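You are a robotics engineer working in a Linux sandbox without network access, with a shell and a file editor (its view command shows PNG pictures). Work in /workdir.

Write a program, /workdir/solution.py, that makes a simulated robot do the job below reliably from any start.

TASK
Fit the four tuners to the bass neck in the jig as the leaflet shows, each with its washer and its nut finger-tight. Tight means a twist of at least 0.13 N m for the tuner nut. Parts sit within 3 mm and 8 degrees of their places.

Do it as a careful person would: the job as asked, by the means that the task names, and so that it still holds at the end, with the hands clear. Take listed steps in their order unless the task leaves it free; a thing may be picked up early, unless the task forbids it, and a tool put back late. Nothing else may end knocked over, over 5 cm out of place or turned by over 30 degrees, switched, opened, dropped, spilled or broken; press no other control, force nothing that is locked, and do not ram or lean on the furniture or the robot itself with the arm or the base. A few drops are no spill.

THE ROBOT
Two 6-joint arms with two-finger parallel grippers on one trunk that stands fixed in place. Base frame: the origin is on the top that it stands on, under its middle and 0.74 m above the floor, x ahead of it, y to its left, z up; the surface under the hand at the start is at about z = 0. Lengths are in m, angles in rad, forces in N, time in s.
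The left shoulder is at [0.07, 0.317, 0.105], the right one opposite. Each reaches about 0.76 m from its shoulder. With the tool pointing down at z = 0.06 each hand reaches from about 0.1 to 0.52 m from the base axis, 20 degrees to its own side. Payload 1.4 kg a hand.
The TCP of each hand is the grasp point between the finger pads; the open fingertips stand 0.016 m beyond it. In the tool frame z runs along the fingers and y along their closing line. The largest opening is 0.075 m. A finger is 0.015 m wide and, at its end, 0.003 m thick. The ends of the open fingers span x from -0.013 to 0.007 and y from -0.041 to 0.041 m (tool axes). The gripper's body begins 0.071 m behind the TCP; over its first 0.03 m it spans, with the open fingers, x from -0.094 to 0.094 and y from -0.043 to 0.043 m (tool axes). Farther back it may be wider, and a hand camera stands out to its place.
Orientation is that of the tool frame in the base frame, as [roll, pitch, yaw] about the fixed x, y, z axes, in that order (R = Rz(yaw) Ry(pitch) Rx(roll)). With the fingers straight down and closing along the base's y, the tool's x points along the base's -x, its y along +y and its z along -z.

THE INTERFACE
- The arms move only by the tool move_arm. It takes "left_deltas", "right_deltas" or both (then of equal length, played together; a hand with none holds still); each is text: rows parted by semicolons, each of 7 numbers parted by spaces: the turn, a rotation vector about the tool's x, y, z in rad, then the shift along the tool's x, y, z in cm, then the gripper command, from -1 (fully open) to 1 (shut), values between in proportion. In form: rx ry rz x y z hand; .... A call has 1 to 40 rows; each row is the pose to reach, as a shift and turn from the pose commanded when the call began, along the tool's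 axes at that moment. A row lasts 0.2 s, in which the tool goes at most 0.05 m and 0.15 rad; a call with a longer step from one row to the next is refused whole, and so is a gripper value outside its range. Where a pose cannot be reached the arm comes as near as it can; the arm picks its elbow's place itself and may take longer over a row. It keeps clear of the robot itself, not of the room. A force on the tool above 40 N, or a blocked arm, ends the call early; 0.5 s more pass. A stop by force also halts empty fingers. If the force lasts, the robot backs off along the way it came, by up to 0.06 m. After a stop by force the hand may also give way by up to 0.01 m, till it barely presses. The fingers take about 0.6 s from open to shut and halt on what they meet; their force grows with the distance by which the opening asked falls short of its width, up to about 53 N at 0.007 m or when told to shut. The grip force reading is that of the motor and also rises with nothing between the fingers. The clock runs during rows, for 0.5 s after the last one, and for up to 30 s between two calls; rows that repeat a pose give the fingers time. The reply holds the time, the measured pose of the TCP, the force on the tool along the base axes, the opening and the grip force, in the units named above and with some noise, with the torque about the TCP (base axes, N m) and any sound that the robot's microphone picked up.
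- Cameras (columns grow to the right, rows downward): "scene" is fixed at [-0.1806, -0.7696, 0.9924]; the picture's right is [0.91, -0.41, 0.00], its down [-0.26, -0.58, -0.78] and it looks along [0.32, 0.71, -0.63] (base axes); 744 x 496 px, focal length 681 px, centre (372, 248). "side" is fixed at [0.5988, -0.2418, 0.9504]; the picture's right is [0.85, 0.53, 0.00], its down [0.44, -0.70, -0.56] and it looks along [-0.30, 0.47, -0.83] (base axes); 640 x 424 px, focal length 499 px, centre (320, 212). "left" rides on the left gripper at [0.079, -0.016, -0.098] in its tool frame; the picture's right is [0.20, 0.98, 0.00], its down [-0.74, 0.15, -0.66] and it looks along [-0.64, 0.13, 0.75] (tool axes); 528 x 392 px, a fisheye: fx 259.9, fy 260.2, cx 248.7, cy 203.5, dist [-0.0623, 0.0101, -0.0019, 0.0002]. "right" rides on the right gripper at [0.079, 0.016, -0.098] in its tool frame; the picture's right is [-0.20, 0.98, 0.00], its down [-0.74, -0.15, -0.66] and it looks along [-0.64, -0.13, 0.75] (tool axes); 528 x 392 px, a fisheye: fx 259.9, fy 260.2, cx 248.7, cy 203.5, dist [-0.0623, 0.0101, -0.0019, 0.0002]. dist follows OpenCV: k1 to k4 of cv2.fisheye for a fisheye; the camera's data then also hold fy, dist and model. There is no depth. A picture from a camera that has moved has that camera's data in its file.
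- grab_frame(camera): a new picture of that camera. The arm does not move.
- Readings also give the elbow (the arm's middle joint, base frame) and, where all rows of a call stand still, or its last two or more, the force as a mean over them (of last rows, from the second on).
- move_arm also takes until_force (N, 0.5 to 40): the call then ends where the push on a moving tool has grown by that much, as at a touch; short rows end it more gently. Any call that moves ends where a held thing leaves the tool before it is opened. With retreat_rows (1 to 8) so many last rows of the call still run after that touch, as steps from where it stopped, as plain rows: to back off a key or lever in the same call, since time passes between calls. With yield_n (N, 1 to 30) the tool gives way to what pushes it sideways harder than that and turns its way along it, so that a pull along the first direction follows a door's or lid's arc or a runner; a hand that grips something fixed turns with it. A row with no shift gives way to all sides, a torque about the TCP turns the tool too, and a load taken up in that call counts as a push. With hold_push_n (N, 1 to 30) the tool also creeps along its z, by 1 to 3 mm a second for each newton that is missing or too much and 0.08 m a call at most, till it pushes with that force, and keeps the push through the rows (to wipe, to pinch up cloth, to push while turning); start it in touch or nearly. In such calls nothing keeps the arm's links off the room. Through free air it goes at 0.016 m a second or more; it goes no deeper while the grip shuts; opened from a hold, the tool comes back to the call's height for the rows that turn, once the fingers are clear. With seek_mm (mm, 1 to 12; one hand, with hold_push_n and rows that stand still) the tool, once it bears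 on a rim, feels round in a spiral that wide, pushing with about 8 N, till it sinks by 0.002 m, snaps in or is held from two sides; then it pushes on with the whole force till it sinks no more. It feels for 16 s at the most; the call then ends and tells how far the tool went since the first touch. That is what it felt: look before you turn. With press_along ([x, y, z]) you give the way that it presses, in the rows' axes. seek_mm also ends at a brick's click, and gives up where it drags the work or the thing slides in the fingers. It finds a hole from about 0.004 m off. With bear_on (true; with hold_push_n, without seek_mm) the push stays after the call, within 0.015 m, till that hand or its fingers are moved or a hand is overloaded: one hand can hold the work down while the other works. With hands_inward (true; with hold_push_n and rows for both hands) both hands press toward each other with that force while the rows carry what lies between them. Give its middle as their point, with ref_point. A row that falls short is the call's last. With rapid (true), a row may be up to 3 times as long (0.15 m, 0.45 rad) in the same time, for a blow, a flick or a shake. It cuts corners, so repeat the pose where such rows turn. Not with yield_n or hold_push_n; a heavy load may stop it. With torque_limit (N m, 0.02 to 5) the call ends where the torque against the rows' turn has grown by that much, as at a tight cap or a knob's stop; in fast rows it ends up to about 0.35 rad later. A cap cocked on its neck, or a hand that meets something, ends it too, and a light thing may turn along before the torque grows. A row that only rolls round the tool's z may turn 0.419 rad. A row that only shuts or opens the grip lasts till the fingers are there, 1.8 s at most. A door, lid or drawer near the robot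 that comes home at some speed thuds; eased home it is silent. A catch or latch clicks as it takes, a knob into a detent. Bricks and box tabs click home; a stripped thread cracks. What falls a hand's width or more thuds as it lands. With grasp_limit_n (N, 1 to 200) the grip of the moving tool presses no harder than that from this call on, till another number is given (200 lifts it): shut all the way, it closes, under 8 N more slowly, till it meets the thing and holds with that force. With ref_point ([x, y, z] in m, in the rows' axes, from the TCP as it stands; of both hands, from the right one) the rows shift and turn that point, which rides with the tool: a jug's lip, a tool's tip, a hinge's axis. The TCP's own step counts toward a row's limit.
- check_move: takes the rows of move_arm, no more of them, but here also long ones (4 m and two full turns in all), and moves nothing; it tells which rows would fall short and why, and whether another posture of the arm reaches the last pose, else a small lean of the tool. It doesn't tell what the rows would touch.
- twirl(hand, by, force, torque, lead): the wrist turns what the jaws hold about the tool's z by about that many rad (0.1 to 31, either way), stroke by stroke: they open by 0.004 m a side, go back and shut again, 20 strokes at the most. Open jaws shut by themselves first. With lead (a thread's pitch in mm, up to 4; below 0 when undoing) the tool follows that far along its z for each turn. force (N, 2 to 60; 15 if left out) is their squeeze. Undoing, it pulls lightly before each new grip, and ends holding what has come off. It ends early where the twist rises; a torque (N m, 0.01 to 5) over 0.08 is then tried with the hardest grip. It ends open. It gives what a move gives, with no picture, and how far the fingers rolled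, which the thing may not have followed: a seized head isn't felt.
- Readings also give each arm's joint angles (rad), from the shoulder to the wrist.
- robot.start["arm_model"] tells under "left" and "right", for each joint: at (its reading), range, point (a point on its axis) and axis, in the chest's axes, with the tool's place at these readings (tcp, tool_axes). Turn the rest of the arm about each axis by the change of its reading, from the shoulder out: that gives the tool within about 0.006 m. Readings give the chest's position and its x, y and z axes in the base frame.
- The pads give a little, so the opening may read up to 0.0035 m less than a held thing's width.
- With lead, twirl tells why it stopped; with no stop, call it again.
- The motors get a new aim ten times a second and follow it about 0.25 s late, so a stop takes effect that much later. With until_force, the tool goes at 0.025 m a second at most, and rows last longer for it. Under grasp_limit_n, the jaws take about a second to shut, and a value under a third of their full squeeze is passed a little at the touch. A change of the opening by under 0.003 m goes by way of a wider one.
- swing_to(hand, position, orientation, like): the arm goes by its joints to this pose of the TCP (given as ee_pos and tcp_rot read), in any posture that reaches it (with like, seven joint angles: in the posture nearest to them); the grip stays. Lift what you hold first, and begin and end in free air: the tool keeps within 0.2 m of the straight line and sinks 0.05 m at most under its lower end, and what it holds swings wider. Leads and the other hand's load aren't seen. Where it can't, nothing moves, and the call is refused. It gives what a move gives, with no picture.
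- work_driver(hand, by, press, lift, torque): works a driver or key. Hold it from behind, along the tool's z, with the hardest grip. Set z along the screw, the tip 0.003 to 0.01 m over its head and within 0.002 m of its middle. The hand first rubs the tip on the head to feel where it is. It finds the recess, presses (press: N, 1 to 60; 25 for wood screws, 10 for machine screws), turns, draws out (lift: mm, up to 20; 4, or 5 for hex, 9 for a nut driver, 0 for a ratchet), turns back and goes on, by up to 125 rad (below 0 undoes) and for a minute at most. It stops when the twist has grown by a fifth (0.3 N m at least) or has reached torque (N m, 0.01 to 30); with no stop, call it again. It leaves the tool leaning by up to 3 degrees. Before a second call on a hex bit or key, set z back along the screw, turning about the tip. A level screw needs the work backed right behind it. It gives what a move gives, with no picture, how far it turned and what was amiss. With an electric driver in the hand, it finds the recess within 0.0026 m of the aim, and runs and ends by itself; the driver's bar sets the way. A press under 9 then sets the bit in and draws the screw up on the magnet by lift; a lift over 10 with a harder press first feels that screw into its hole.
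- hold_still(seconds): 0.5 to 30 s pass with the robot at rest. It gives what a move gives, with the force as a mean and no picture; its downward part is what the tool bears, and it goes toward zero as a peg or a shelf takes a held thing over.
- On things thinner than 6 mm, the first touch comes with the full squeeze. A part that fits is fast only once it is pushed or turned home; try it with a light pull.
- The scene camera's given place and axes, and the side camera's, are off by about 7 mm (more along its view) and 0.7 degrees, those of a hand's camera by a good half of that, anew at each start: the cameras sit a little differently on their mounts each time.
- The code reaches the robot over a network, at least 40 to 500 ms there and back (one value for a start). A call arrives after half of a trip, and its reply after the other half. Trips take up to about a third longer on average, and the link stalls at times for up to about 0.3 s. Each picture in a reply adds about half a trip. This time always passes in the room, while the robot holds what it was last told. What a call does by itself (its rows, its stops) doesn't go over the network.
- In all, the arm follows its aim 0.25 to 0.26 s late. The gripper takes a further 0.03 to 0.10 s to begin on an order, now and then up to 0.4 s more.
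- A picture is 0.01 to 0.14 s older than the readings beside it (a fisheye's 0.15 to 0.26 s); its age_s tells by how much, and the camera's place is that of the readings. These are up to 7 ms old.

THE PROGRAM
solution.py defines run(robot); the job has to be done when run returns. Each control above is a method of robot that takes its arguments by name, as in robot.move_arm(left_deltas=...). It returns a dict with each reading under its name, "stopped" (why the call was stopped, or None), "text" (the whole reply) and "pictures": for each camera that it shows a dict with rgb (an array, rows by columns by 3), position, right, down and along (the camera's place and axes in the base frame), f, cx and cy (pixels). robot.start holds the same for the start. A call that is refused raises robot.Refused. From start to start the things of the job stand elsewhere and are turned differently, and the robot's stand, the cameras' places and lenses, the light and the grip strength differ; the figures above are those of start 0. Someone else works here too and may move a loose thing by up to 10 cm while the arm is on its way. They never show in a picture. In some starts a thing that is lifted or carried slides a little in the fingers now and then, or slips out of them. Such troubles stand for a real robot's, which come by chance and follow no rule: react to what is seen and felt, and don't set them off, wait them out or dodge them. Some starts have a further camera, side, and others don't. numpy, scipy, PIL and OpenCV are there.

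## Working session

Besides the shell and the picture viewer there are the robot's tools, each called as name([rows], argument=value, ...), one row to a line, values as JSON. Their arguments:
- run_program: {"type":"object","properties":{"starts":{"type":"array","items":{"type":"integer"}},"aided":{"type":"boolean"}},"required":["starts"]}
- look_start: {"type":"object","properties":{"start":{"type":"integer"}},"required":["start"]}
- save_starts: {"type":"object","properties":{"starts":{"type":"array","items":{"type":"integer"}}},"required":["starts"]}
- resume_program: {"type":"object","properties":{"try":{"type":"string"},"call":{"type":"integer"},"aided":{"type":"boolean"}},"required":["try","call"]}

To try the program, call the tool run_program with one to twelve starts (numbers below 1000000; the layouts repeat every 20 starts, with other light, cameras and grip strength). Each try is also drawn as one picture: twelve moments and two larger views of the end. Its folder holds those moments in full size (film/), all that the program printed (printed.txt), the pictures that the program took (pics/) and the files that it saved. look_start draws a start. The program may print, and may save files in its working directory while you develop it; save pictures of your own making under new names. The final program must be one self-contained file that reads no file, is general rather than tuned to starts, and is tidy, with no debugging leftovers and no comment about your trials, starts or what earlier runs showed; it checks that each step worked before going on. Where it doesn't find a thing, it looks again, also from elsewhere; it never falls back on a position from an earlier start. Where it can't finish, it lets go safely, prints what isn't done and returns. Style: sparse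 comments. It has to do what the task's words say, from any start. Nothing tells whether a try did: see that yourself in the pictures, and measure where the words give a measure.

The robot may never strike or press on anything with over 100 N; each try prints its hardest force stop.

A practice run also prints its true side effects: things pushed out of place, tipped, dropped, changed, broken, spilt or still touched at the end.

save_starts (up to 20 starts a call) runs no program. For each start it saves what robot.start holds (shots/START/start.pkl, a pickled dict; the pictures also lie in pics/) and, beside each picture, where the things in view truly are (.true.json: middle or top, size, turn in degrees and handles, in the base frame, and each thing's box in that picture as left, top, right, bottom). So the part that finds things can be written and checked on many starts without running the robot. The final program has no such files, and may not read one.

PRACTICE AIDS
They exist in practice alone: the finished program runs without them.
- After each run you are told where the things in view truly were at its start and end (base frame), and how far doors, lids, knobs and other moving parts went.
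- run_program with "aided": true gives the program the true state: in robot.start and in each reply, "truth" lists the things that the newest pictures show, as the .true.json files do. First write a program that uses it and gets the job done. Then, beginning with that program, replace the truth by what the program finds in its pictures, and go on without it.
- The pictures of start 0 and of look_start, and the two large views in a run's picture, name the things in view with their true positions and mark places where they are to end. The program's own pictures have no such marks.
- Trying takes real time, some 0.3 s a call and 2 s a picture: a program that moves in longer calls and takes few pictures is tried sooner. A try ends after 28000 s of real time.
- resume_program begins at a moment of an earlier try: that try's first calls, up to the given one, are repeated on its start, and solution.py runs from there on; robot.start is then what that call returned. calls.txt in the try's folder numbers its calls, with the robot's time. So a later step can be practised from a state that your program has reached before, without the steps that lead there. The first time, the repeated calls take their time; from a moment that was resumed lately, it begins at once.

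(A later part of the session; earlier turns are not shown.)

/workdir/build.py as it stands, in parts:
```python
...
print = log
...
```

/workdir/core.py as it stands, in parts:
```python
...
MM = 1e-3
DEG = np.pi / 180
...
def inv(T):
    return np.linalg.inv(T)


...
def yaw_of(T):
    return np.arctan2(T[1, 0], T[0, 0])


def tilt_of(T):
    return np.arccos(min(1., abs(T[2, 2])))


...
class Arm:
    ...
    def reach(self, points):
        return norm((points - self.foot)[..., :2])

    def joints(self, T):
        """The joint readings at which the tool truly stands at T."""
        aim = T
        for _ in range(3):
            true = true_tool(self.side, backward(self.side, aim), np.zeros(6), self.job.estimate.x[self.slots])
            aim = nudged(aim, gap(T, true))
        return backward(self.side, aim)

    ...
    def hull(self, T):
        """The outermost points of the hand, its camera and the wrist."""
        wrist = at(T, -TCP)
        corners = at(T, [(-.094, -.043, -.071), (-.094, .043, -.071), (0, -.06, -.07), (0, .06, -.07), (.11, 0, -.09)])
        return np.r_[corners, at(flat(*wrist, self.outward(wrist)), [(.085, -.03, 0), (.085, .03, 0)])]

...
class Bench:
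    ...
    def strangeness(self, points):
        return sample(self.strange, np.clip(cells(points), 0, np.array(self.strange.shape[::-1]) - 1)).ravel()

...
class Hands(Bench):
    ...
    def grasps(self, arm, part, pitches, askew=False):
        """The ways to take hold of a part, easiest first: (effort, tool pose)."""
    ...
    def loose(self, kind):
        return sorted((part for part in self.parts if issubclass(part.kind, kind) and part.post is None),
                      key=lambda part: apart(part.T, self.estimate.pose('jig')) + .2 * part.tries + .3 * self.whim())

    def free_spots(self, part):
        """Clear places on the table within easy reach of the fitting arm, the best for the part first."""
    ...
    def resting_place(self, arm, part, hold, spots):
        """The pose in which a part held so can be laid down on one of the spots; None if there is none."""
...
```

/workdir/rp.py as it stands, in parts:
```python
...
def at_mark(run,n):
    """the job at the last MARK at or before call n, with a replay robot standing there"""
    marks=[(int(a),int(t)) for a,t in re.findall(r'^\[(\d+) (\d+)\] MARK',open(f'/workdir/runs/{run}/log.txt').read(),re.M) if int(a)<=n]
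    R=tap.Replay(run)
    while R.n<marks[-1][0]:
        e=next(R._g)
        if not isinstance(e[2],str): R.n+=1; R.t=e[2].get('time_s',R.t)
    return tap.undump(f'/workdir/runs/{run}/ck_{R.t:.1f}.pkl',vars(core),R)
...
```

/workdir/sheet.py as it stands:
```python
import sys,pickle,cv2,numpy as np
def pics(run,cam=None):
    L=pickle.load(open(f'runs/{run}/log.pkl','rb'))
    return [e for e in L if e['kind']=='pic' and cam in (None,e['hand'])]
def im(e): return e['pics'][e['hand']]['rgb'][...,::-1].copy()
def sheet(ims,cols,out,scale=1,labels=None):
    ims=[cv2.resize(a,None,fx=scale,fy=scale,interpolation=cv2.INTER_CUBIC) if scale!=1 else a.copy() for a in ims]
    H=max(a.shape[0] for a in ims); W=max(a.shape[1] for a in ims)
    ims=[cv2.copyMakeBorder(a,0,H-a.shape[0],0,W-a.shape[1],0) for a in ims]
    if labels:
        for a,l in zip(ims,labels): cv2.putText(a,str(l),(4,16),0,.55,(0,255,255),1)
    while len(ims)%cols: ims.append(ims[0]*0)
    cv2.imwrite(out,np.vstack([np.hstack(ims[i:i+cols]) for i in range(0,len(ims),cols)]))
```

run_program(starts=[49,51,53,54,55,56,57,58,64,67,70,79])

```text
start 49: the program ran to its end; ended at 1588 s after 567 calls; force stops 0; side effects: none; picture: runs/024_start49/film.png
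truly, at the start (base frame, m): bass neck middle [0.466, 0.034, 0.016], turned -91.0 degrees; bass tuner middle [0.314, 0.317, 0.027], turned -90.0 degrees; tuner washer middle [0.342, 0.055, 0.016], turned 90.0 degrees; bass tuner middle [0.442, 0.374, 0.027], turned -104.0 degrees; tuner washer middle [0.342, 0.015, 0.016], turned 90.0 degrees; bass tuner middle [0.367, 0.238, 0.027], turned -144.0 degrees; tuner washer middle [0.341, -0.025, 0.016], turned 90.0 degrees; bass tuner middle [0.364, 0.127, 0.027], turned -100.0 degrees; tuner washer middle [0.341, -0.065, 0.016], turned 90.0 degrees; tuner nut middle [0.373, -0.124, 0.004], turned 93.0 degrees; tuner nut middle [0.271, 0.205, 0.014], turned -86.0 degrees; tuner nut middle [0.241, 0.081, 0.014], turned -96.0 degrees; tuner nut middle [0.283, -0.046, 0.009], turned -1.0 degrees; scrap tray middle [0.392, -0.395, 0.016], turned -90.0 degrees; blown tube middle [0.247, -0.405, 0.052], turned -90.0 degrees; tube rest middle [0.247, -0.405, 0.01], turned -90.0 degrees
truly, at the end (base frame, m): bass neck middle [0.256, 0.016, 0.04], turned -90.0 degrees; bass tuner middle [0.301, -0.138, 0.039], turned -91.0 degrees; tuner washer middle [0.233, -0.154, 0.039], turned -7.0 degrees; bass tuner middle [0.301, -0.196, 0.039], turned -90.0 degrees; tuner washer middle [0.281, -0.132, 0.039], turned 58.0 degrees; bass tuner middle [0.213, -0.148, 0.039], turned 88.0 degrees; tuner washer middle [0.232, -0.212, 0.039], turned 86.0 degrees; bass tuner middle [0.213, -0.206, 0.039], turned 89.0 degrees; tuner washer middle [0.281, -0.19, 0.039], turned 75.0 degrees; tuner nut middle [0.281, -0.19, 0.043], turned 95.0 degrees; tuner nut middle [0.233, -0.154, 0.043], turned 161.0 degrees; tuner nut middle [0.281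, -0.132, 0.043], turned -129.0 degrees; tuner nut middle [0.233, -0.212, 0.043], turned -41.0 degrees; blown tube middle [0.247, -0.405, 0.052], turned -90.0 degrees; scrap tray middle [0.392, -0.395, 0.016], turned -90.0 degrees; tube rest middle [0.247, -0.405, 0.01], turned -90.0 degrees
Trouble: a tuner is no longer where it was.
All four tuners are fitted.

start 51: the program ran to its end; ended at 1624 s after 614 calls; force stops 0; side effects: none; picture: runs/024_start51/film.png
truly, at the start (base frame, m): bass neck middle [0.475, 0.055, 0.016], turned -90.0 degrees; bass tuner middle [0.229, 0.365, 0.027], turned -106.0 degrees; tuner washer middle [0.314, 0.078, 0.016], turned 91.0 degrees; bass tuner middle [0.351, 0.329, 0.027], turned -137.0 degrees; tuner washer middle [0.315, 0.038, 0.016], turned 91.0 degrees; bass tuner middle [0.347, 0.201, 0.027], turned -90.0 degrees; tuner washer middle [0.316, -0.002, 0.016], turned 91.0 degrees; bass tuner middle [0.351, 0.144, 0.027], turned -91.0 degrees; tuner washer middle [0.317, -0.042, 0.016], turned 91.0 degrees; tuner nut middle [0.328, -0.147, 0.004], turned 29.0 degrees; tuner nut middle [0.26, 0.073, 0.014], turned -16.0 degrees; tuner nut middle [0.256, -0.029, 0.014], turned -17.0 degrees; tuner nut middle [0.241, 0.015, 0.014], turned 50.0 degrees; scrap tray middle [0.392, -0.395, 0.016], turned -90.0 degrees; blown tube middle [0.247, -0.405, 0.052], turned -90.0 degrees; tube rest middle [0.247, -0.405, 0.01], turned -90.0 degrees
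truly, at the end (base frame, m): bass neck middle [0.257, 0.016, 0.04], turned -90.0 degrees; bass tuner middle [0.301, -0.197, 0.039], turned -92.0 degrees; tuner washer middle [0.233, -0.154, 0.039], turned 167.0 degrees; bass tuner middle [0.301, -0.138, 0.039], turned -91.0 degrees; tuner washer middle [0.281, -0.132, 0.039], turned 122.0 degrees; bass tuner middle [0.213, -0.148, 0.039], turned 88.0 degrees; tuner washer middle [0.233, -0.212, 0.039], turned 77.0 degrees; bass tuner middle [0.213, -0.206, 0.039], turned 88.0 degrees; tuner washer middle [0.281, -0.19, 0.039], turned 61.0 degrees; tuner nut middle [0.281, -0.19, 0.043], turned 35.0 degrees; tuner nut middle [0.233, -0.154, 0.043], turned -7.0 degrees; tuner nut middle [0.233, -0.212, 0.043], turned -154.0 degrees; tuner nut middle [0.281, -0.132, 0.043], turned -8.0 degrees; blown tube middle [0.247, -0.405, 0.052], turned -90.0 degrees; scrap tray middle [0.392, -0.395, 0.016], turned -90.0 degrees; tube rest middle [0.247, -0.405, 0.01], turned -90.0 degrees
Trouble: the right arm stopped: stopped in row 8 (right hand): the held thing left the tool; the commanded pose is now the measured one.
Trouble: a tuner does not sink into its pocket.
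All four tuners are fitted.

start 53: the program ran to its end; ended at 1691 s after 571 calls; force stops 0; side effects: none; picture: runs/024_start53/film.png
truly, at the start (base frame, m): bass neck middle [0.475, -0.005, 0.016], turned -89.0 degrees; bass tuner middle [0.365, 0.299, 0.027], turned -90.0 degrees; tuner washer middle [0.345, 0.076, 0.016], turned 88.0 degrees; bass tuner middle [0.322, 0.38, 0.027], turned 27.0 degrees; tuner washer middle [0.344, 0.036, 0.016], turned 88.0 degrees; bass tuner middle [0.505, 0.351, 0.027], turned 55.0 degrees; tuner washer middle [0.343, -0.004, 0.016], turned 88.0 degrees; bass tuner middle [0.357, 0.225, 0.027], turned -43.0 degrees; tuner washer middle [0.341, -0.044, 0.016], turned 88.0 degrees; tuner nut middle [0.24, 0.113, 0.014], turned -5.0 degrees; tuner nut middle [0.185, 0.23, 0.004], turned -107.0 degrees; tuner nut middle [0.27, 0.035, 0.014], turned 100.0 degrees; tuner nut middle [0.284, 0.144, 0.009], turned 27.0 degrees; scrap tray middle [0.392, -0.395, 0.016], turned -90.0 degrees; blown tube middle [0.247, -0.405, 0.052], turned -90.0 degrees; tube rest middle [0.247, -0.405, 0.01], turned -90.0 degrees
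truly, at the end (base frame, m): bass neck middle [0.257, 0.016, 0.04], turned -90.0 degrees; bass tuner middle [0.213, -0.148, 0.039], turned 88.0 degrees; tuner washer middle [0.233, -0.154, 0.039], turned -25.0 degrees; bass tuner middle [0.301, -0.139, 0.039], turned -92.0 degrees; tuner washer middle [0.281, -0.132, 0.039], turned 30.0 degrees; bass tuner middle [0.213, -0.206, 0.039], turned 89.0 degrees; tuner washer middle [0.233, -0.212, 0.039], turned 54.0 degrees; bass tuner middle [0.301, -0.196, 0.039], turned -91.0 degrees; tuner washer middle [0.281, -0.19, 0.039], turned 74.0 degrees; tuner nut middle [0.233, -0.212, 0.043], turned -86.0 degrees; tuner nut middle [0.233, -0.154, 0.043], turned -133.0 degrees; tuner nut middle [0.281, -0.19, 0.043], turned 44.0 degrees; tuner nut middle [0.281, -0.132, 0.043], turned -157.0 degrees; blown tube middle [0.247, -0.405, 0.052], turned -90.0 degrees; scrap tray middle [0.392, -0.395, 0.016], turned -90.0 degrees; tube rest middle [0.247, -0.405, 0.01], turned -90.0 degrees
All four tuners are fitted.

start 54: the program ran to its end; ended at 1480 s after 524 calls; force stops 0; side effects: none; picture: runs/024_start54/film.png
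truly, at the start (base frame, m): bass neck middle [0.481, 0.012, 0.016], turned -90.0 degrees; bass tuner middle [0.38, 0.288, 0.027], turned -71.0 degrees; tuner washer middle [0.355, 0.069, 0.016], turned 89.0 degrees; bass tuner middle [0.263, 0.382, 0.027], turned -21.0 degrees; tuner washer middle [0.354, 0.029, 0.016], turned 89.0 degrees; bass tuner middle [0.373, -0.122, 0.027], turned 175.0 degrees; tuner washer middle [0.353, -0.011, 0.016], turned 89.0 degrees; bass tuner middle [0.346, 0.133, 0.027], turned -83.0 degrees; tuner washer middle [0.352, -0.051, 0.016], turned 89.0 degrees; tuner nut middle [0.39, 0.192, 0.004], turned 55.0 degrees; tuner nut middle [0.259, 0.013, 0.014], turned -122.0 degrees; tuner nut middle [0.196, 0.073, 0.004], turned 58.0 degrees; tuner nut middle [0.294, -0.054, 0.004], turned 142.0 degrees; scrap tray middle [0.392, -0.395, 0.016], turned -90.0 degrees; blown tube middle [0.247, -0.405, 0.052], turned -90.0 degrees; tube rest middle [0.247, -0.405, 0.01], turned -90.0 degrees
truly, at the end (base frame, m): bass neck middle [0.258, 0.016, 0.04], turned -90.0 degrees; bass tuner middle [0.301, -0.138, 0.039], turned -91.0 degrees; tuner washer middle [0.233, -0.154, 0.039], turned 166.0 degrees; bass tuner middle [0.301, -0.196, 0.039], turned -92.0 degrees; tuner washer middle [0.281, -0.132, 0.039], turned 122.0 degrees; bass tuner middle [0.213, -0.206, 0.039], turned 88.0 degrees; tuner washer middle [0.233, -0.212, 0.039], turned 90.0 degrees; bass tuner middle [0.213, -0.148, 0.039], turned 88.0 degrees; tuner washer middle [0.281, -0.19, 0.039], turned 77.0 degrees; tuner nut middle [0.233, -0.154, 0.043], turned -25.0 degrees; tuner nut middle [0.233, -0.212, 0.043], turned 81.0 degrees; tuner nut middle [0.281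, -0.132, 0.043], turned -25.0 degrees; tuner nut middle [0.281, -0.19, 0.043], turned 93.0 degrees; blown tube middle [0.247, -0.405, 0.052], turned -90.0 degrees; scrap tray middle [0.392, -0.395, 0.016], turned -90.0 degrees; tube rest middle [0.247, -0.405, 0.01], turned -90.0 degrees
All four tuners are fitted.

start 55: the program ran to its end; ended at 1629 s after 568 calls; force stops 0; side effects: none; picture: runs/024_start55/film.png
truly, at the start (base frame, m): bass neck middle [0.474, -0.014, 0.016], turned -91.0 degrees; bass tuner middle [0.359, 0.351, 0.027], turned -46.0 degrees; tuner washer middle [0.338, 0.075, 0.016], turned 90.0 degrees; bass tuner middle [0.36, 0.269, 0.027], turned -113.0 degrees; tuner washer middle [0.338, 0.035, 0.016], turned 90.0 degrees; bass tuner middle [0.356, 0.195, 0.027], turned -96.0 degrees; tuner washer middle [0.338, -0.005, 0.016], turned 90.0 degrees; bass tuner middle [0.371, 0.132, 0.027], turned -93.0 degrees; tuner washer middle [0.338, -0.045, 0.016], turned 90.0 degrees; tuner nut middle [0.239, 0.338, 0.004], turned 162.0 degrees; tuner nut middle [0.349, -0.152, 0.004], turned -62.0 degrees; tuner nut middle [0.275, 0.181, 0.014], turned 37.0 degrees; tuner nut middle [0.337, -0.103, 0.004], turned 86.0 degrees; scrap tray middle [0.392, -0.395, 0.016], turned -90.0 degrees; blown tube middle [0.247, -0.405, 0.052], turned -90.0 degrees; tube rest middle [0.247, -0.405, 0.01], turned -90.0 degrees
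truly, at the end (base frame, m): bass neck middle [0.257, 0.016, 0.04], turned -90.0 degrees; bass tuner middle [0.301, -0.196, 0.039], turned -92.0 degrees; tuner washer middle [0.233, -0.154, 0.039], turned 98.0 degrees; bass tuner middle [0.301, -0.139, 0.039], turned -92.0 degrees; tuner washer middle [0.281, -0.132, 0.039], turned 148.0 degrees; bass tuner middle [0.213, -0.148, 0.039], turned 88.0 degrees; tuner washer middle [0.233, -0.212, 0.039], turned 31.0 degrees; bass tuner middle [0.213, -0.206, 0.039], turned 88.0 degrees; tuner washer middle [0.28, -0.19, 0.039], turned 77.0 degrees; tuner nut middle [0.233, -0.154, 0.043], turned 40.0 degrees; tuner nut middle [0.233, -0.212, 0.043], turned -41.0 degrees; tuner nut middle [0.281, -0.132, 0.043], turned -19.0 degrees; tuner nut middle [0.281, -0.19, 0.043], turned 37.0 degrees; blown tube middle [0.247, -0.405, 0.052], turned -90.0 degrees; scrap tray middle [0.392, -0.395, 0.016], turned -90.0 degrees; tube rest middle [0.247, -0.405, 0.01], turned -90.0 degrees
All four tuners are fitted.

start 56: the program ran to its end; ended at 1581 s after 578 calls; force stops 0; side effects: none; picture: runs/024_start56/film.png
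truly, at the start (base frame, m): bass neck middle [0.473, -0.016, 0.016], turned -89.0 degrees; bass tuner middle [0.376, 0.358, 0.027], turned -88.0 degrees; tuner washer middle [0.338, 0.075, 0.016], turned 90.0 degrees; bass tuner middle [0.352, 0.273, 0.027], turned -88.0 degrees; tuner washer middle [0.338, 0.035, 0.016], turned 90.0 degrees; bass tuner middle [0.305, 0.148, 0.027], turned -156.0 degrees; tuner washer middle [0.338, -0.005, 0.016], turned 90.0 degrees; bass tuner middle [0.535, 0.319, 0.027], turned 25.0 degrees; tuner washer middle [0.338, -0.045, 0.016], turned 90.0 degrees; tuner nut middle [0.296, -0.034, 0.004], turned 172.0 degrees; tuner nut middle [0.272, 0.387, 0.004], turned 148.0 degrees; tuner nut middle [0.344, -0.093, 0.004], turned -166.0 degrees; tuner nut middle [0.216, -0.015, 0.004], turned 96.0 degrees; scrap tray middle [0.392, -0.395, 0.016], turned -90.0 degrees; blown tube middle [0.247, -0.405, 0.052], turned -90.0 degrees; tube rest middle [0.247, -0.405, 0.01], turned -90.0 degrees
truly, at the end (base frame, m): bass neck middle [0.257, 0.015, 0.04], turned -90.0 degrees; bass tuner middle [0.301, -0.139, 0.039], turned -92.0 degrees; tuner washer middle [0.233, -0.154, 0.039], turned -178.0 degrees; bass tuner middle [0.213, -0.148, 0.039], turned 88.0 degrees; tuner washer middle [0.281, -0.132, 0.039], turned 167.0 degrees; bass tuner middle [0.213, -0.206, 0.039], turned 89.0 degrees; tuner washer middle [0.233, -0.213, 0.039], turned 10.0 degrees; bass tuner middle [0.301, -0.196, 0.039], turned -91.0 degrees; tuner washer middle [0.28, -0.19, 0.039], turned 77.0 degrees; tuner nut middle [0.233, -0.212, 0.043], turned 154.0 degrees; tuner nut middle [0.233, -0.154, 0.043], turned 32.0 degrees; tuner nut middle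 [0.281, -0.19, 0.043], turned 158.0 degrees; tuner nut middle [0.281, -0.132, 0.043], turned 34.0 degrees; blown tube middle [0.247, -0.405, 0.052], turned -90.0 degrees; tube rest middle [0.247, -0.405, 0.01], turned -90.0 degrees; scrap tray middle [0.392, -0.395, 0.016], turned -90.0 degrees
Trouble: a tuner is no longer where it was.
All four tuners are fitted.

start 57: the program ran to its end; ended at 1725 s after 625 calls; force stops 0; side effects: none; picture: runs/024_start57/film.png
truly, at the start (base frame, m): bass neck middle [0.467, 0.016, 0.016], turned -90.0 degrees; bass tuner middle [0.518, 0.341, 0.027], turned -77.0 degrees; tuner washer middle [0.338, 0.075, 0.016], turned 90.0 degrees; bass tuner middle [0.21, 0.346, 0.027], turned 39.0 degrees; tuner washer middle [0.338, 0.035, 0.016], turned 90.0 degrees; bass tuner middle [0.32, 0.207, 0.027], turned -61.0 degrees; tuner washer middle [0.338, -0.005, 0.016], turned 90.0 degrees; bass tuner middle [0.363, 0.136, 0.027], turned -89.0 degrees; tuner washer middle [0.338, -0.045, 0.016], turned 90.0 degrees; tuner nut middle [0.253, 0.193, 0.014], turned 78.0 degrees; tuner nut middle [0.395, -0.138, 0.004], turned -77.0 degrees; tuner nut middle [0.208, -0.078, 0.004], turned -61.0 degrees; tuner nut middle [0.394, -0.064, 0.009], turned -108.0 degrees; scrap tray middle [0.392, -0.395, 0.016], turned -90.0 degrees; blown tube middle [0.247, -0.405, 0.052], turned -90.0 degrees; tube rest middle [0.247, -0.405, 0.01], turned -90.0 degrees
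truly, at the end (base frame, m): bass neck middle [0.257, 0.015, 0.04], turned -90.0 degrees; bass tuner middle [0.213, -0.147, 0.039], turned 88.0 degrees; tuner washer middle [0.233, -0.154, 0.039], turned 147.0 degrees; bass tuner middle [0.213, -0.206, 0.039], turned 88.0 degrees; tuner washer middle [0.281, -0.132, 0.039], turned 112.0 degrees; bass tuner middle [0.301, -0.138, 0.039], turned -92.0 degrees; tuner washer middle [0.233, -0.213, 0.039], turned 77.0 degrees; bass tuner middle [0.301, -0.197, 0.039], turned -92.0 degrees; tuner washer middle [0.281, -0.19, 0.039], turned 78.0 degrees; tuner nut middle [0.233, -0.154, 0.043], turned -12.0 degrees; tuner nut middle [0.281, -0.19, 0.043], turned -94.0 degrees; tuner nut middle [0.233, -0.212, 0.043], turned 156.0 degrees; tuner nut middle [0.281, -0.132, 0.043], turned -80.0 degrees; blown tube middle [0.247, -0.405, 0.052], turned -90.0 degrees; scrap tray middle [0.392, -0.395, 0.016], turned -90.0 degrees; tube rest middle [0.247, -0.405, 0.01], turned -90.0 degrees
Trouble: the right arm stopped: stopped in row 8 (right hand): the held thing left the tool; the commanded pose is now the measured one.
Trouble: the left arm stopped: stopped in row 10 (left hand): the held thing left the tool; the commanded pose is now the measured one.
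All four tuners are fitted.

start 58: the program ran to its end; ended at 344 s after 122 calls; force stops 0; side effects: none; picture: runs/024_start58/film.png
truly, at the start (base frame, m): bass neck middle [0.467, 0.016, 0.016], turned -90.0 degrees; bass tuner middle [0.365, 0.299, 0.027], turned -90.0 degrees; tuner washer middle [0.32, 0.101, 0.016], turned 93.0 degrees; bass tuner middle [0.364, 0.187, 0.027], turned -101.0 degrees; tuner washer middle [0.322, 0.061, 0.016], turned 93.0 degrees; bass tuner middle [0.414, 0.385, 0.027], turned -5.0 degrees; tuner washer middle [0.324, 0.021, 0.016], turned 93.0 degrees; bass tuner middle [0.188, 0.362, 0.027], turned -160.0 degrees; tuner washer middle [0.326, -0.019, 0.016], turned 93.0 degrees; tuner nut middle [0.262, 0.197, 0.014], turned -89.0 degrees; tuner nut middle [0.298, 0.367, 0.004], turned 11.0 degrees; tuner nut middle [0.196, -0.032, 0.004], turned 10.0 degrees; tuner nut middle [0.184, 0.16, 0.004], turned 73.0 degrees; scrap tray middle [0.392, -0.395, 0.016], turned -90.0 degrees; blown tube middle [0.247, -0.405, 0.052], turned -90.0 degrees; tube rest middle [0.247, -0.405, 0.01], turned -90.0 degrees
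truly, at the end (base frame, m): bass neck middle [0.467, 0.016, 0.016], turned -90.0 degrees; bass tuner middle [0.212, -0.148, 0.039], turned 90.0 degrees; tuner washer middle [0.32, 0.101, 0.016], turned 93.0 degrees; bass tuner middle [0.213, -0.206, 0.039], turned 90.0 degrees; tuner washer middle [0.322, 0.061, 0.016], turned 93.0 degrees; bass tuner middle [0.414, 0.385, 0.027], turned -5.0 degrees; tuner washer middle [0.324, 0.021, 0.016], turned 93.0 degrees; bass tuner middle [0.301, -0.137, 0.039], turned -89.0 degrees; tuner washer middle [0.326, -0.019, 0.016], turned 93.0 degrees; tuner nut middle [0.262, 0.197, 0.014], turned -89.0 degrees; tuner nut middle [0.298, 0.367, 0.004], turned 11.0 degrees; tuner nut middle [0.196, -0.032, 0.004], turned 10.0 degrees; tuner nut middle [0.184, 0.16, 0.004], turned 73.0 degrees; blown tube middle [0.247, -0.405, 0.052], turned -90.0 degrees; scrap tray middle [0.392, -0.395, 0.016], turned -90.0 degrees; tube rest middle [0.247, -0.405, 0.01], turned -90.0 degrees
Trouble: no tuner can be picked up.
Trouble: no tuner can be picked up.
Trouble: no tuner can be picked up.
Trouble: no tuner can be picked up.
Trouble: no tuner can be picked up.
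Trouble: no tuner can be picked up.
Trouble: no tuner can be picked up.
Trouble: no tuner can be picked up.
Trouble: no tuner can be picked up.
Trouble: no tuner can be picked up.
Trouble: no tuner can be picked up.
Trouble: no tuner can be picked up.
Trouble: no tuner can be picked up.
Trouble: no tuner can be picked up.
Trouble: no tuner can be picked up.
Trouble: no tuner can be picked up.
Trouble: no tuner can be picked up.
Trouble: no tuner can be picked up.
Trouble: no tuner can be picked up.
Trouble: no tuner can be picked up.
Not done: 1 tuners to seat, 1 neck to fit, 4 washers to put on, 4 nuts to tighten.

start 64: the program ran to its end; ended at 1745 s after 693 calls; force stops 0; side effects: none; picture: runs/024_start64/film.png
truly, at the start (base frame, m): bass neck middle [0.374, 0.028, 0.016], turned -90.0 degrees; bass tuner middle [0.293, 0.413, 0.027], turned 12.0 degrees; tuner washer middle [0.224, 0.115, 0.016], turned 96.0 degrees; bass tuner middle [0.265, 0.318, 0.027], turned -56.0 degrees; tuner washer middle [0.228, 0.076, 0.016], turned 96.0 degrees; bass tuner middle [0.249, 0.249, 0.027], turned -91.0 degrees; tuner washer middle [0.233, 0.036, 0.016], turned 96.0 degrees; bass tuner middle [0.252, 0.19, 0.027], turned -102.0 degrees; tuner washer middle [0.237, -0.004, 0.016], turned 96.0 degrees; tuner nut middle [0.293, -0.02, 0.008], turned 6.0 degrees; tuner nut middle [0.148, 0.202, 0.014], turned 137.0 degrees; tuner nut middle [0.171, 0.083, 0.014], turned -68.0 degrees; tuner nut middle [0.159, -0.028, 0.014], turned -171.0 degrees; scrap tray middle [0.292, -0.345, 0.016], turned -90.0 degrees; bass neck leaflet middle [0.541, 0.069, 0.133], turned -90.0 degrees; blown tube middle [0.147, -0.355, 0.052], turned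 -90.0 degrees
truly, at the end (base frame, m): bass neck middle [0.157, 0.066, 0.04], turned -90.0 degrees; bass tuner middle [0.113, -0.156, 0.039], turned 89.0 degrees; tuner washer middle [0.133, -0.104, 0.039], turned 165.0 degrees; bass tuner middle [0.113, -0.097, 0.039], turned 88.0 degrees; tuner washer middle [0.181, -0.083, 0.039], turned 93.0 degrees; bass tuner middle [0.201, -0.089, 0.039], turned -92.0 degrees; tuner washer middle [0.133, -0.162, 0.039], turned 144.0 degrees; bass tuner middle [0.201, -0.147, 0.039], turned -92.0 degrees; tuner washer middle [0.181, -0.14, 0.039], turned 93.0 degrees; tuner nut middle [0.133, -0.162, 0.043], turned 45.0 degrees; tuner nut middle [0.181, -0.14, 0.043], turned 52.0 degrees; tuner nut middle [0.133, -0.104, 0.043], turned -42.0 degrees; tuner nut middle [0.181, -0.082, 0.043], turned 127.0 degrees; scrap tray middle [0.292, -0.345, 0.016], turned -90.0 degrees; blown tube middle [0.147, -0.355, 0.052], turned -90.0 degrees; thumb nut middle [0.197, -0.454, 0.067], turned -90.0 degrees
Trouble: the right arm stopped: out of reach.
Trouble: the right arm stopped: out of reach.
All four tuners are fitted.

start 67: the program ran to its end; ended at 1542 s after 534 calls; force stops 0; side effects: none; picture: runs/024_start67/film.png
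truly, at the start (base frame, m): bass neck middle [0.466, -0.03, 0.016], turned -89.0 degrees; bass tuner middle [0.407, 0.374, 0.027], turned 24.0 degrees; tuner washer middle [0.338, 0.075, 0.016], turned 90.0 degrees; bass tuner middle [0.352, 0.239, 0.027], turned -99.0 degrees; tuner washer middle [0.338, 0.035, 0.016], turned 90.0 degrees; bass tuner middle [0.355, 0.171, 0.027], turned -76.0 degrees; tuner washer middle [0.338, -0.005, 0.016], turned 90.0 degrees; bass tuner middle [0.311, 0.351, 0.027], turned 159.0 degrees; tuner washer middle [0.338, -0.045, 0.016], turned 90.0 degrees; tuner nut middle [0.25, 0.149, 0.014], turned -68.0 degrees; tuner nut middle [0.237, 0.192, 0.014], turned 78.0 degrees; tuner nut middle [0.371, -0.11, 0.004], turned 42.0 degrees; tuner nut middle [0.29, -0.048, 0.004], turned 113.0 degrees; scrap tray middle [0.392, -0.395, 0.016], turned -90.0 degrees; blown tube middle [0.247, -0.405, 0.052], turned -90.0 degrees; tube rest middle [0.247, -0.405, 0.01], turned -90.0 degrees
truly, at the end (base frame, m): bass neck middle [0.256, 0.015, 0.04], turned -90.0 degrees; bass tuner middle [0.301, -0.139, 0.039], turned -92.0 degrees; tuner washer middle [0.233, -0.154, 0.039], turned 7.0 degrees; bass tuner middle [0.213, -0.148, 0.039], turned 89.0 degrees; tuner washer middle [0.281, -0.132, 0.039], turned 69.0 degrees; bass tuner middle [0.213, -0.206, 0.039], turned 89.0 degrees; tuner washer middle [0.233, -0.212, 0.039], turned 80.0 degrees; bass tuner middle [0.301, -0.197, 0.039], turned -92.0 degrees; tuner washer middle [0.281, -0.19, 0.039], turned 75.0 degrees; tuner nut middle [0.233, -0.154, 0.043], turned 150.0 degrees; tuner nut middle [0.281, -0.132, 0.043], turned -70.0 degrees; tuner nut middle [0.281,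 -0.19, 0.043], turned 34.0 degrees; tuner nut middle [0.233, -0.212, 0.043], turned 96.0 degrees; blown tube middle [0.247, -0.405, 0.052], turned -90.0 degrees; scrap tray middle [0.392, -0.395, 0.016], turned -90.0 degrees; tube rest middle [0.247, -0.405, 0.01], turned -90.0 degrees
All four tuners are fitted.

start 70: the program ran to its end; ended at 1702 s after 582 calls; force stops 0; side effects: none; picture: runs/024_start70/film.png
truly, at the start (base frame, m): bass neck middle [0.421, 0.026, 0.016], turned -92.0 degrees; bass tuner middle [0.345, 0.431, 0.027], turned 99.0 degrees; tuner washer middle [0.288, 0.125, 0.016], turned 90.0 degrees; bass tuner middle [0.308, 0.329, 0.027], turned -89.0 degrees; tuner washer middle [0.288, 0.085, 0.016], turned 90.0 degrees; bass tuner middle [0.169, 0.358, 0.027], turned -79.0 degrees; tuner washer middle [0.288, 0.045, 0.016], turned 90.0 degrees; bass tuner middle [0.315, 0.187, 0.027], turned -90.0 degrees; tuner washer middle [0.288, 0.005, 0.016], turned 90.0 degrees; tuner nut middle [0.288, -0.06, 0.004], turned 91.0 degrees; tuner nut middle [0.242, 0.177, 0.004], turned -164.0 degrees; tuner nut middle [0.202, 0.248, 0.014], turned 19.0 degrees; tuner nut middle [0.205, -0.018, 0.014], turned 12.0 degrees; scrap tray middle [0.342, -0.345, 0.016], turned -90.0 degrees; blown tube middle [0.197, -0.355, 0.052], turned -90.0 degrees; thumb nut middle [0.247, -0.454, 0.067], turned -90.0 degrees
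truly, at the end (base frame, m): bass neck middle [0.207, 0.065, 0.04], turned -90.0 degrees; bass tuner middle [0.251, -0.147, 0.039], turned -91.0 degrees; tuner washer middle [0.183, -0.105, 0.039], turned -34.0 degrees; bass tuner middle [0.163, -0.098, 0.039], turned 88.0 degrees; tuner washer middle [0.231, -0.082, 0.039], turned -21.0 degrees; bass tuner middle [0.251, -0.089, 0.039], turned -92.0 degrees; tuner washer middle [0.182, -0.162, 0.039], turned -18.0 degrees; bass tuner middle [0.163, -0.156, 0.039], turned 89.0 degrees; tuner washer middle [0.23, -0.14, 0.039], turned 73.0 degrees; tuner nut middle [0.183, -0.162, 0.043], turned 48.0 degrees; tuner nut middle [0.183, -0.104, 0.043], turned 62.0 degrees; tuner nut middle [0.231, -0.082, 0.043], turned -13.0 degrees; tuner nut middle [0.231, -0.14, 0.043], turned -58.0 degrees; scrap tray middle [0.342, -0.345, 0.016], turned -90.0 degrees; blown tube middle [0.197, -0.355, 0.052], turned -90.0 degrees; thumb nut middle [0.247, -0.454, 0.067], turned -90.0 degrees
Trouble: the right arm stopped: stopped in row 8 (right hand): the held thing left the tool; the commanded pose is now the measured one.
All four tuners are fitted.

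start 79: the program ran to its end; ended at 1627 s after 560 calls; force stops 0; side effects: none; picture: runs/024_start79/film.png
truly, at the start (base frame, m): bass neck middle [0.47, -0.019, 0.016], turned -90.0 degrees; bass tuner middle [0.457, 0.298, 0.027], turned -82.0 degrees; tuner washer middle [0.338, 0.08, 0.016], turned 89.0 degrees; bass tuner middle [0.443, 0.384, 0.027], turned -65.0 degrees; tuner washer middle [0.337, 0.04, 0.016], turned 89.0 degrees; bass tuner middle [0.355, 0.242, 0.027], turned -73.0 degrees; tuner washer middle [0.337, 0.0, 0.016], turned 89.0 degrees; bass tuner middle [0.169, 0.332, 0.027], turned -125.0 degrees; tuner washer middle [0.336, -0.04, 0.016], turned 89.0 degrees; tuner nut middle [0.189, -0.007, 0.004], turned 77.0 degrees; tuner nut middle [0.317, 0.166, 0.004], turned -148.0 degrees; tuner nut middle [0.271, -0.068, 0.014], turned -66.0 degrees; tuner nut middle [0.401, 0.015, 0.008], turned -171.0 degrees; scrap tray middle [0.392, -0.395, 0.016], turned -90.0 degrees; blown tube middle [0.247, -0.405, 0.052], turned -90.0 degrees; tube rest middle [0.247, -0.405, 0.01], turned -90.0 degrees
truly, at the end (base frame, m): bass neck middle [0.257, 0.015, 0.04], turned -90.0 degrees; bass tuner middle [0.213, -0.206, 0.039], turned 89.0 degrees; tuner washer middle [0.233, -0.154, 0.039], turned -157.0 degrees; bass tuner middle [0.301, -0.139, 0.039], turned -92.0 degrees; tuner washer middle [0.281, -0.133, 0.039], turned 137.0 degrees; bass tuner middle [0.301, -0.196, 0.039], turned -91.0 degrees; tuner washer middle [0.233, -0.212, 0.039], turned 61.0 degrees; bass tuner middle [0.213, -0.148, 0.039], turned 88.0 degrees; tuner washer middle [0.281, -0.191, 0.039], turned 77.0 degrees; tuner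 nut middle [0.233, -0.212, 0.043], turned -47.0 degrees; tuner nut middle [0.233, -0.154, 0.043], turned 34.0 degrees; tuner nut middle [0.281, -0.19, 0.043], turned -102.0 degrees; tuner nut middle [0.281, -0.132, 0.043], turned 40.0 degrees; blown tube middle [0.247, -0.405, 0.052], turned -90.0 degrees; scrap tray middle [0.392, -0.395, 0.016], turned -90.0 degrees; tube rest middle [0.247, -0.405, 0.01], turned -90.0 degrees
All four tuners are fitted.
```

```bash
cd /workdir; export OMP_NUM_THREADS=1 OPENBLAS_NUM_THREADS=1
grep -E "shift|fetch" runs/019_start38/log.txt | head; grep -n -i "out of reach" runs/024_start64/calls.txt | cut -c1-300 | head; head -5 runs/024_start64/calls.txt | cut -c1-300; ls runs/024_start64 runs/024_start64/film; ls runs/024_start64/pics | head -5
```

```text
[33 53] shift tuner left 0.3 [327.  196.2  -0. ] 0
[44 71] fetch tuner right 0.66 [158.7  89.    0. ] 0
[64 118] shift tuner left 0.3 [322.3 304.9  -0. ] 0
[76 140] fetch tuner right 0.64 [159.3  89.2   0. ] 0
[95 184] shift tuner left 0.42 [161.3 376.8  -0. ] 0
[107 207] fetch tuner right 0.92 [158.7  88.9   0. ] 0
[125 246] shift tuner left 1.15 [398.9 407.4   0. ] 0
[138 269] shift tuner left 0.33 [382.2 368.1  -0. ] 0
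[149 290] fetch tuner right 1.18 [160.3  88.7   0. ] 0
[167 330] shift nut left 0.34 [243.4 193.4  10. ] 0
1 1.9 s move_arm
2 3.7 s move_arm
3 5.4 s move_arm
4 8.0 s move_arm
5 8.0 s grab_frame
runs/024_start64:
calls.txt
film
film.png
pics
printed.txt
solution.py

runs/024_start64/film:
00_0s.png
01_53s.png
02_96s.png
03_160s.png
04_269s.png
05_382s.png
06_598s.png
07_785s.png
08_974s.png
09_1201s.png
10_1411s.png
11_1745s.png
000_left.json
000_left.png
000_right.json
000_right.png
000_scene.json
```

View /workdir/runs/024_start58/film.png

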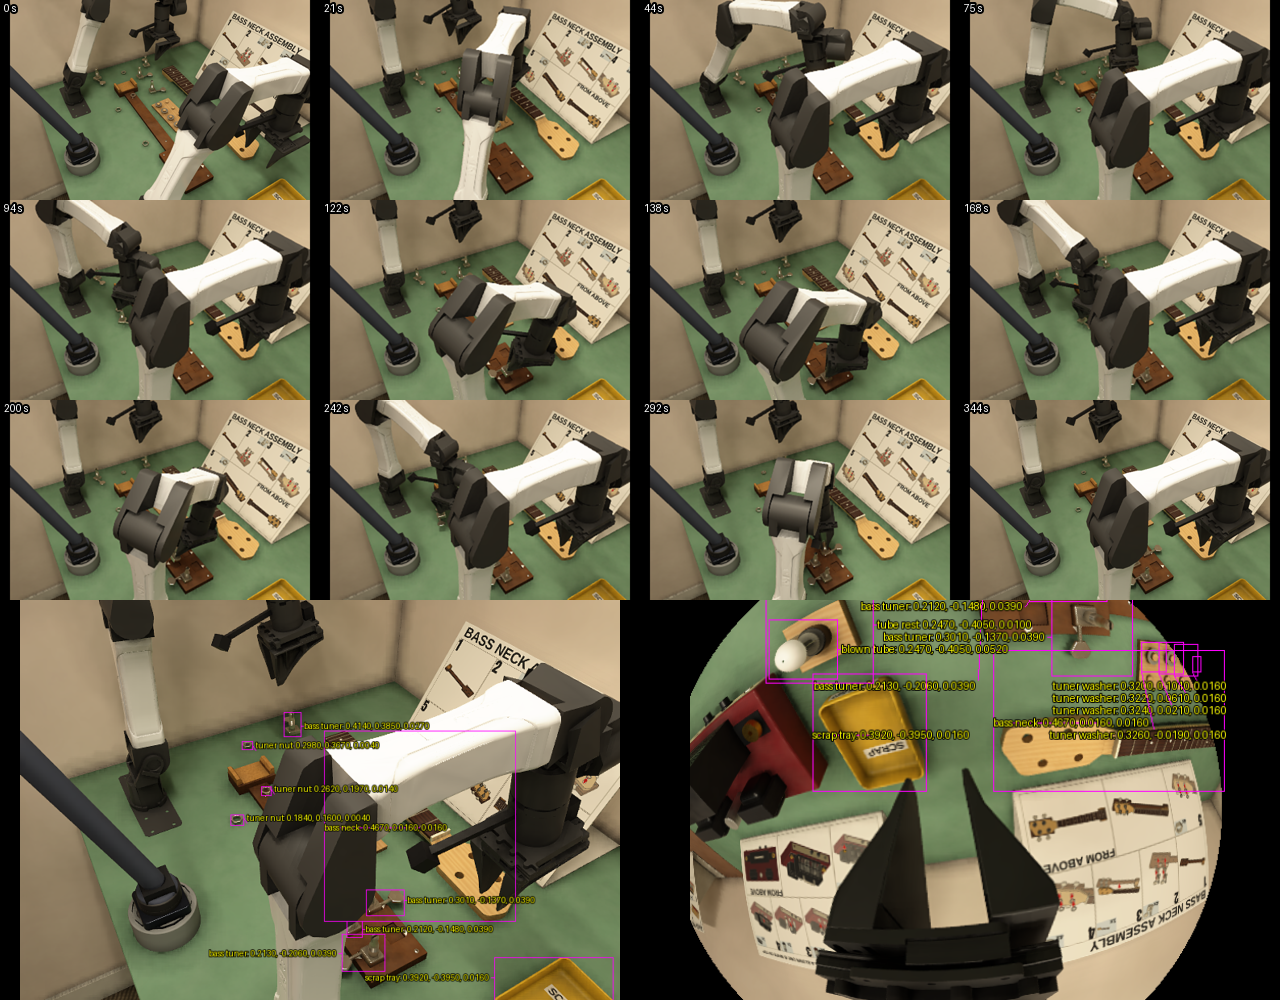

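```bash
cd /workdir; export OMP_NUM_THREADS=1 OPENBLAS_NUM_THREADS=1; python build.py; cat > tmp/sh.py <<'E'
import sys,re,time; sys.path.insert(0,'/workdir')
from rp import *
core.log=lambda *a:print(*a)
b=at_mark(sys.argv[1],int(sys.argv[2]))
for p in b.parts: p.__dict__.setdefault('moves',0); p.__dict__.setdefault('tries',0)
part=b.loose(Tuner)[0]; arm=b.left; t=time.time(); print(part.T[:3,3]/MM,yaw_of(part.T)/DEG)
spots=b.free_spots(part); print((spots[arm.reach(spots)<.48][:60,:2]/MM).round().astype(int).tolist(), len(spots))
for e,T in b.grasps(arm,part,range(-45,46,5),True)[:8]: print(round(e,2),round(tilt_of(T)/DEG),arm.joints(T)/DEG,b.strangeness(arm.hull(T))/MM, (lambda p:p if p is None else p[:3,3]/MM)(b.resting_place(arm,part,inv(T)@part.T,spots)))
print(time.time()-t)
E
python tmp/sh.py 019_start38 125;  sed -n '/^\[125/,/^\[149/p' runs/019_start38/log.txt | cut -c1-150
```

```text
[398.9 407.4   0. ] -90.39380621232364
[[160, 90], [150, 90], [160, 80], [160, 70], [150, 80], [160, 60], [170, 90], [160, 50], [170, 80], [150, 70], [160, 40], [170, 70], [140, 100], [170, 60], [160, 30], [140, 90], [150, 60], [170, 50], [160, 20], [140, 80], [170, 40], [180, 90], [170, 30], [150, 50], [180, 80], [160, 10], [170, 20], [180, 70], [150, 40], [180, 60], [140, 70], [150, 30], [180, 50], [130, 100], [170, 10], [180, 40], [150, 20], [130, 90], [140, 60], [180, 30], [350, -80], [150, 10], [130, 80], [340, -80], [180, 20], [160, 0], [140, 50], [180, 10], [150, 0], [140, 40], [130, 70], [360, -70], [170, 0], [140, 30], [350, -70], [340, -70], [140, 20], [330, -70], [330, -80], [320, -70]] 303
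2.17 30 [  2.8  35.9  87.9  65.8 117.7 -68.3] [-166.4 -129.6 -101.2  -65.    -4.7  -66.8 -108.4] [160.  90.   0.]
2.18 35 [  5.4  32.3  96.6  58.4 123.7 -75.9] [-174.  -129.2  -99.2  -83.2  -15.7  -59.3 -109.6] [160.  90.   0.]
2.21 35 [ -5.7  20.2 102.2  50.2 124.5  78.6] [ -17.9  -13.2  -94.4  -89.5 -157.  -131.2  -71.9] [160.  90.   0.]
2.21 35 [  4.3  38.6  86.4  68.  121.9 -65.4] [-164.8 -127.7 -107.2  -71.   -17.   -53.3 -103.9] [160.  90.   0.]
2.28 40 [ -4.7  11.1 116.6  29.6 124.7  54.7] [ -44.5  -10.5 -117.4  -71.5 -183.5 -142.5  -83. ] [160.  90.   0.]
2.28 10 [ -8.6  39.3  74.2  72.5  96.5 -42. ] [-136.3  -65.4 -101.7    3.3    8.9  -83.4  -41.2] [160.  90.   0.]
2.3 35 [  5.9  25.9 106.3  48.5 124.6 -87.3] [-167.2 -136.9  -89.5  -94.4  -15.4  -75.7 -117.1] [160.  90.   0.]
2.32 35 [ -6.1  16.1 108.   41.6 122.8  66.2] [ -25.8   -6.2 -104.   -78.4 -182.9 -129.5  -70.1] [160.  90.   0.]
3.3902549743652344
[125 246] MARK seat_tuner
[125 246] shift tuner left 1.15 [398.9 407.4   0. ] 0
[128 256] look left {'neck'}  [ 0.   0.2 -0.1 -0.   0.   0. ]
[128 256]  confirm tuner 0.44 [ 0.3  1.5  0.  -0.   0.   0.5]
[129 256] look left {'neck'}  [-0.  0.  0.  0. -0. -0.]
[129 256]  confirm tuner 0.44 [ 0.3  1.5  0.  -0.   0.   0.3]
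[129 256] Trouble: a tuner is no longer where it was.
[131 258] MARK recover
[131 258] seek [398.9 407.4  27. ]
[133 260] look left {'board', 'neck', 'jig'}  [-0.  -0.  -0.1  0.  -0.  -0. ]
[135 264] look left {'neck'}  [ 0.1 -0.4  0.1  0.  -0.  -0. ]
[137 267] look left {'neck'}  [-0.   0.1  0.1  0.   0.   0. ]
[138 269] MARK seek
[138 269] parts W[316 -20  16] W[312  20  16] W[309  60  16] W[305 100  16] N[273 366   4] N[243 193  13] N[167 154   4] N[186 -38   3] T[382 368  27]
[138 269] shift tuner left 0.33 [382.2 368.1  -0. ] 0
[140 274] look left {'neck'}  [ 0.   0.1 -0.1 -0.   0.   0. ]
[140 274]  confirm tuner 0.92 [ 0.   0.  -0.  -0.  -0.  -0.4]
[141 277]  down [-0.2  1.5  1.8] [0.5 0.2 1.4]
[142 278]  grip tuner 12.6 [-0.2  1.   1.9] [-0.7  0.5  1. ]
[144 279] look left {'neck'}  [ 0.   0.1 -0.3 -0.   0.   0. ]
[144 279]  hold 0.94 [ 0.1  0.1  0.   0.2 -0.5  1.1] 12.6
[144 279]  to [160.  90.   0.]
[146 285] look left {'board', 'neck', 'jig'}  [-0.8 -0.5  0.2 -0.   0.1 -0.2]
[146 285]  hold 0.8 [ 0.1  0.2  0.   0.5  1.  -0.1] 12.6
[147 287]  put [ 0.6 -1.3  1.1] [0.3 0.6 0.7]
[149 290] fetch tuner right 1.18 [160.3  88.7   0. ] 0
```

```bash
cd /workdir; cat tmp/ev2.py; cat tmp/evall.sh; grep -n "def toworld" -A14 viz.py; ls runs | tr '\n' ' ' | cut -c1-3000 | tail -c 1200
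```

```text
import sys,time,os; sys.path.insert(0,'/workdir')
from viz import *
import core
np.set_printoptions(precision=1,suppress=True,linewidth=190)
def mk(d):
    v=View(dict(position=d['T'][:3,3],right=d['T'][:3,0],down=d['T'][:3,1],along=d['T'][:3,2],f=d['focal'][0],fy=d['focal'][1],cx=d['centre'][0],cy=d['centre'][1],dist=d['dist'],model='fisheye',rgb=d['rgb'])); v.clear=d['clear']; return v
class A(Arm):
    def __init__(s,side): s.side=side; s.slots=slice(0,30) if side>0 else slice(30,60)
def go(s,verbose=False):
    est=Estimate(); arms={1:A(1),-1:A(-1)}; R=[]; t=time.time(); shapes={}
    for e in pickle.load(open(f'/workdir/tmp/ev_{s}.pkl','rb')):
        if e[0]=='moved': est.moved(arms[e[1]],e[2])
        elif e[0]=='place': est.place(e[1],e[2],e[3],*e[4]); shapes[e[1]]=e[3]
        else:
            _,n,side,q,aim,w,on,d,k=e; arm=arms[side]; arm.q,arm.aim,arm.width=q,aim,w; v=mk(d)
            for name,m in est.marks.items(): m.shape=shapes.get(name) if on[name] else None
            if k.get('fingers') and os.environ.get('NOF'): continue
            T0=arm.frames(est.x[arm.slots])[0]; ag=est.update(arm,v,**k); T1=arm.frames(est.x[arm.slots])[0]
            if k.get('fingers'): continue
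            good=seen=0; per={}
            for name,m in est.marks.items():
                if m.shape is not None:
                    X,nn,hit,w=v.edges(m.shape,est.pose(name),2.5)
                    if len(X): sh=share(v.misses(X,nn,hit)[0],w); good+=sh[0]*sh[1]; seen+=sh[1]; per[name]=round(float(sh[0]),2)
            if seen>8: R.append((side,good/seen,norm(gap(T1,T0)[:3])/MM,len(v.missed)))
            if verbose: print(n,side,per,v.missed or '',mm(gap(T1,T0)),round(q[5]/DEG))
    R=np.array(R); o=f'{s} {time.time()-t:.0f}s'
    for side in (1,-1): r=R[R[:,0]==side][3:]; o+=f' | {side}: n{len(r)} share {r[:,1].mean():.3f} <.7:{(r[:,1]<.7).sum()} jump {np.median(r[:,2]):.2f}/{np.percentile(r[:,2],90):.2f} missed {r[:,3].sum():.0f}'
    if os.environ.get('X'):
        for sl in (slice(0,30),slice(30,60)): o+=f'\n   x {est.x[sl][:24]/MM}\n   s {np.sqrt(np.diag(est.cov))[sl][:24]/MM}'
    print(o,flush=True)
if __name__=='__main__':
    for s in sys.argv[1:]:
        if s!='v': go(s,'v' in sys.argv)
export OMP_NUM_THREADS=1 OPENBLAS_NUM_THREADS=1
python /workdir/tmp/ev2.py 33 36 29 & python /workdir/tmp/ev2.py 35 37 34; wait
35:def toworld(st,P):
36-    nk=truth(st,'bass neck')[0]
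37-    return P['neck']@inv(flat(*nk['centre'][:2],0,(nk['yaw']+90)*DEG)@flat(0,-.194))
002_start16 003_start16 004_start13 004_start16 004_start7 005_start15 005_start16 005_start17 005_start6 005_start7 006_start7 007_start16 007_start7 008_start0 008_start1 008_start10 008_start14 008_start19 008_start2 008_start3 008_start4 008_start5 008_start6 008_start8 008_start9 009_start0 009_start15 009_start7 010_start15 010_start16 010_start7 011_start16 012_start16 013_start15 013_start16 013_start2 014_start16 015_start16 016_start16 017_start20 017_start21 017_start22 017_start23 017_start24 017_start25 017_start26 017_start27 018_start5 019_start28 019_start29 019_start30 019_start31 019_start32 019_start33 019_start34 019_start35 019_start36 019_start37 019_start38 019_start39 021_start40 021_start41 021_start42 021_start43 021_start44 021_start45 021_start46 021_start47 021_start48 021_start50 021_start52 021_start59 022_start50 023_start47 024_start49 024_start51 024_start53 024_start54 024_start55 024_start56 024_start57 024_start58 024_start64 024_start67 024_start70 024_start79 
```

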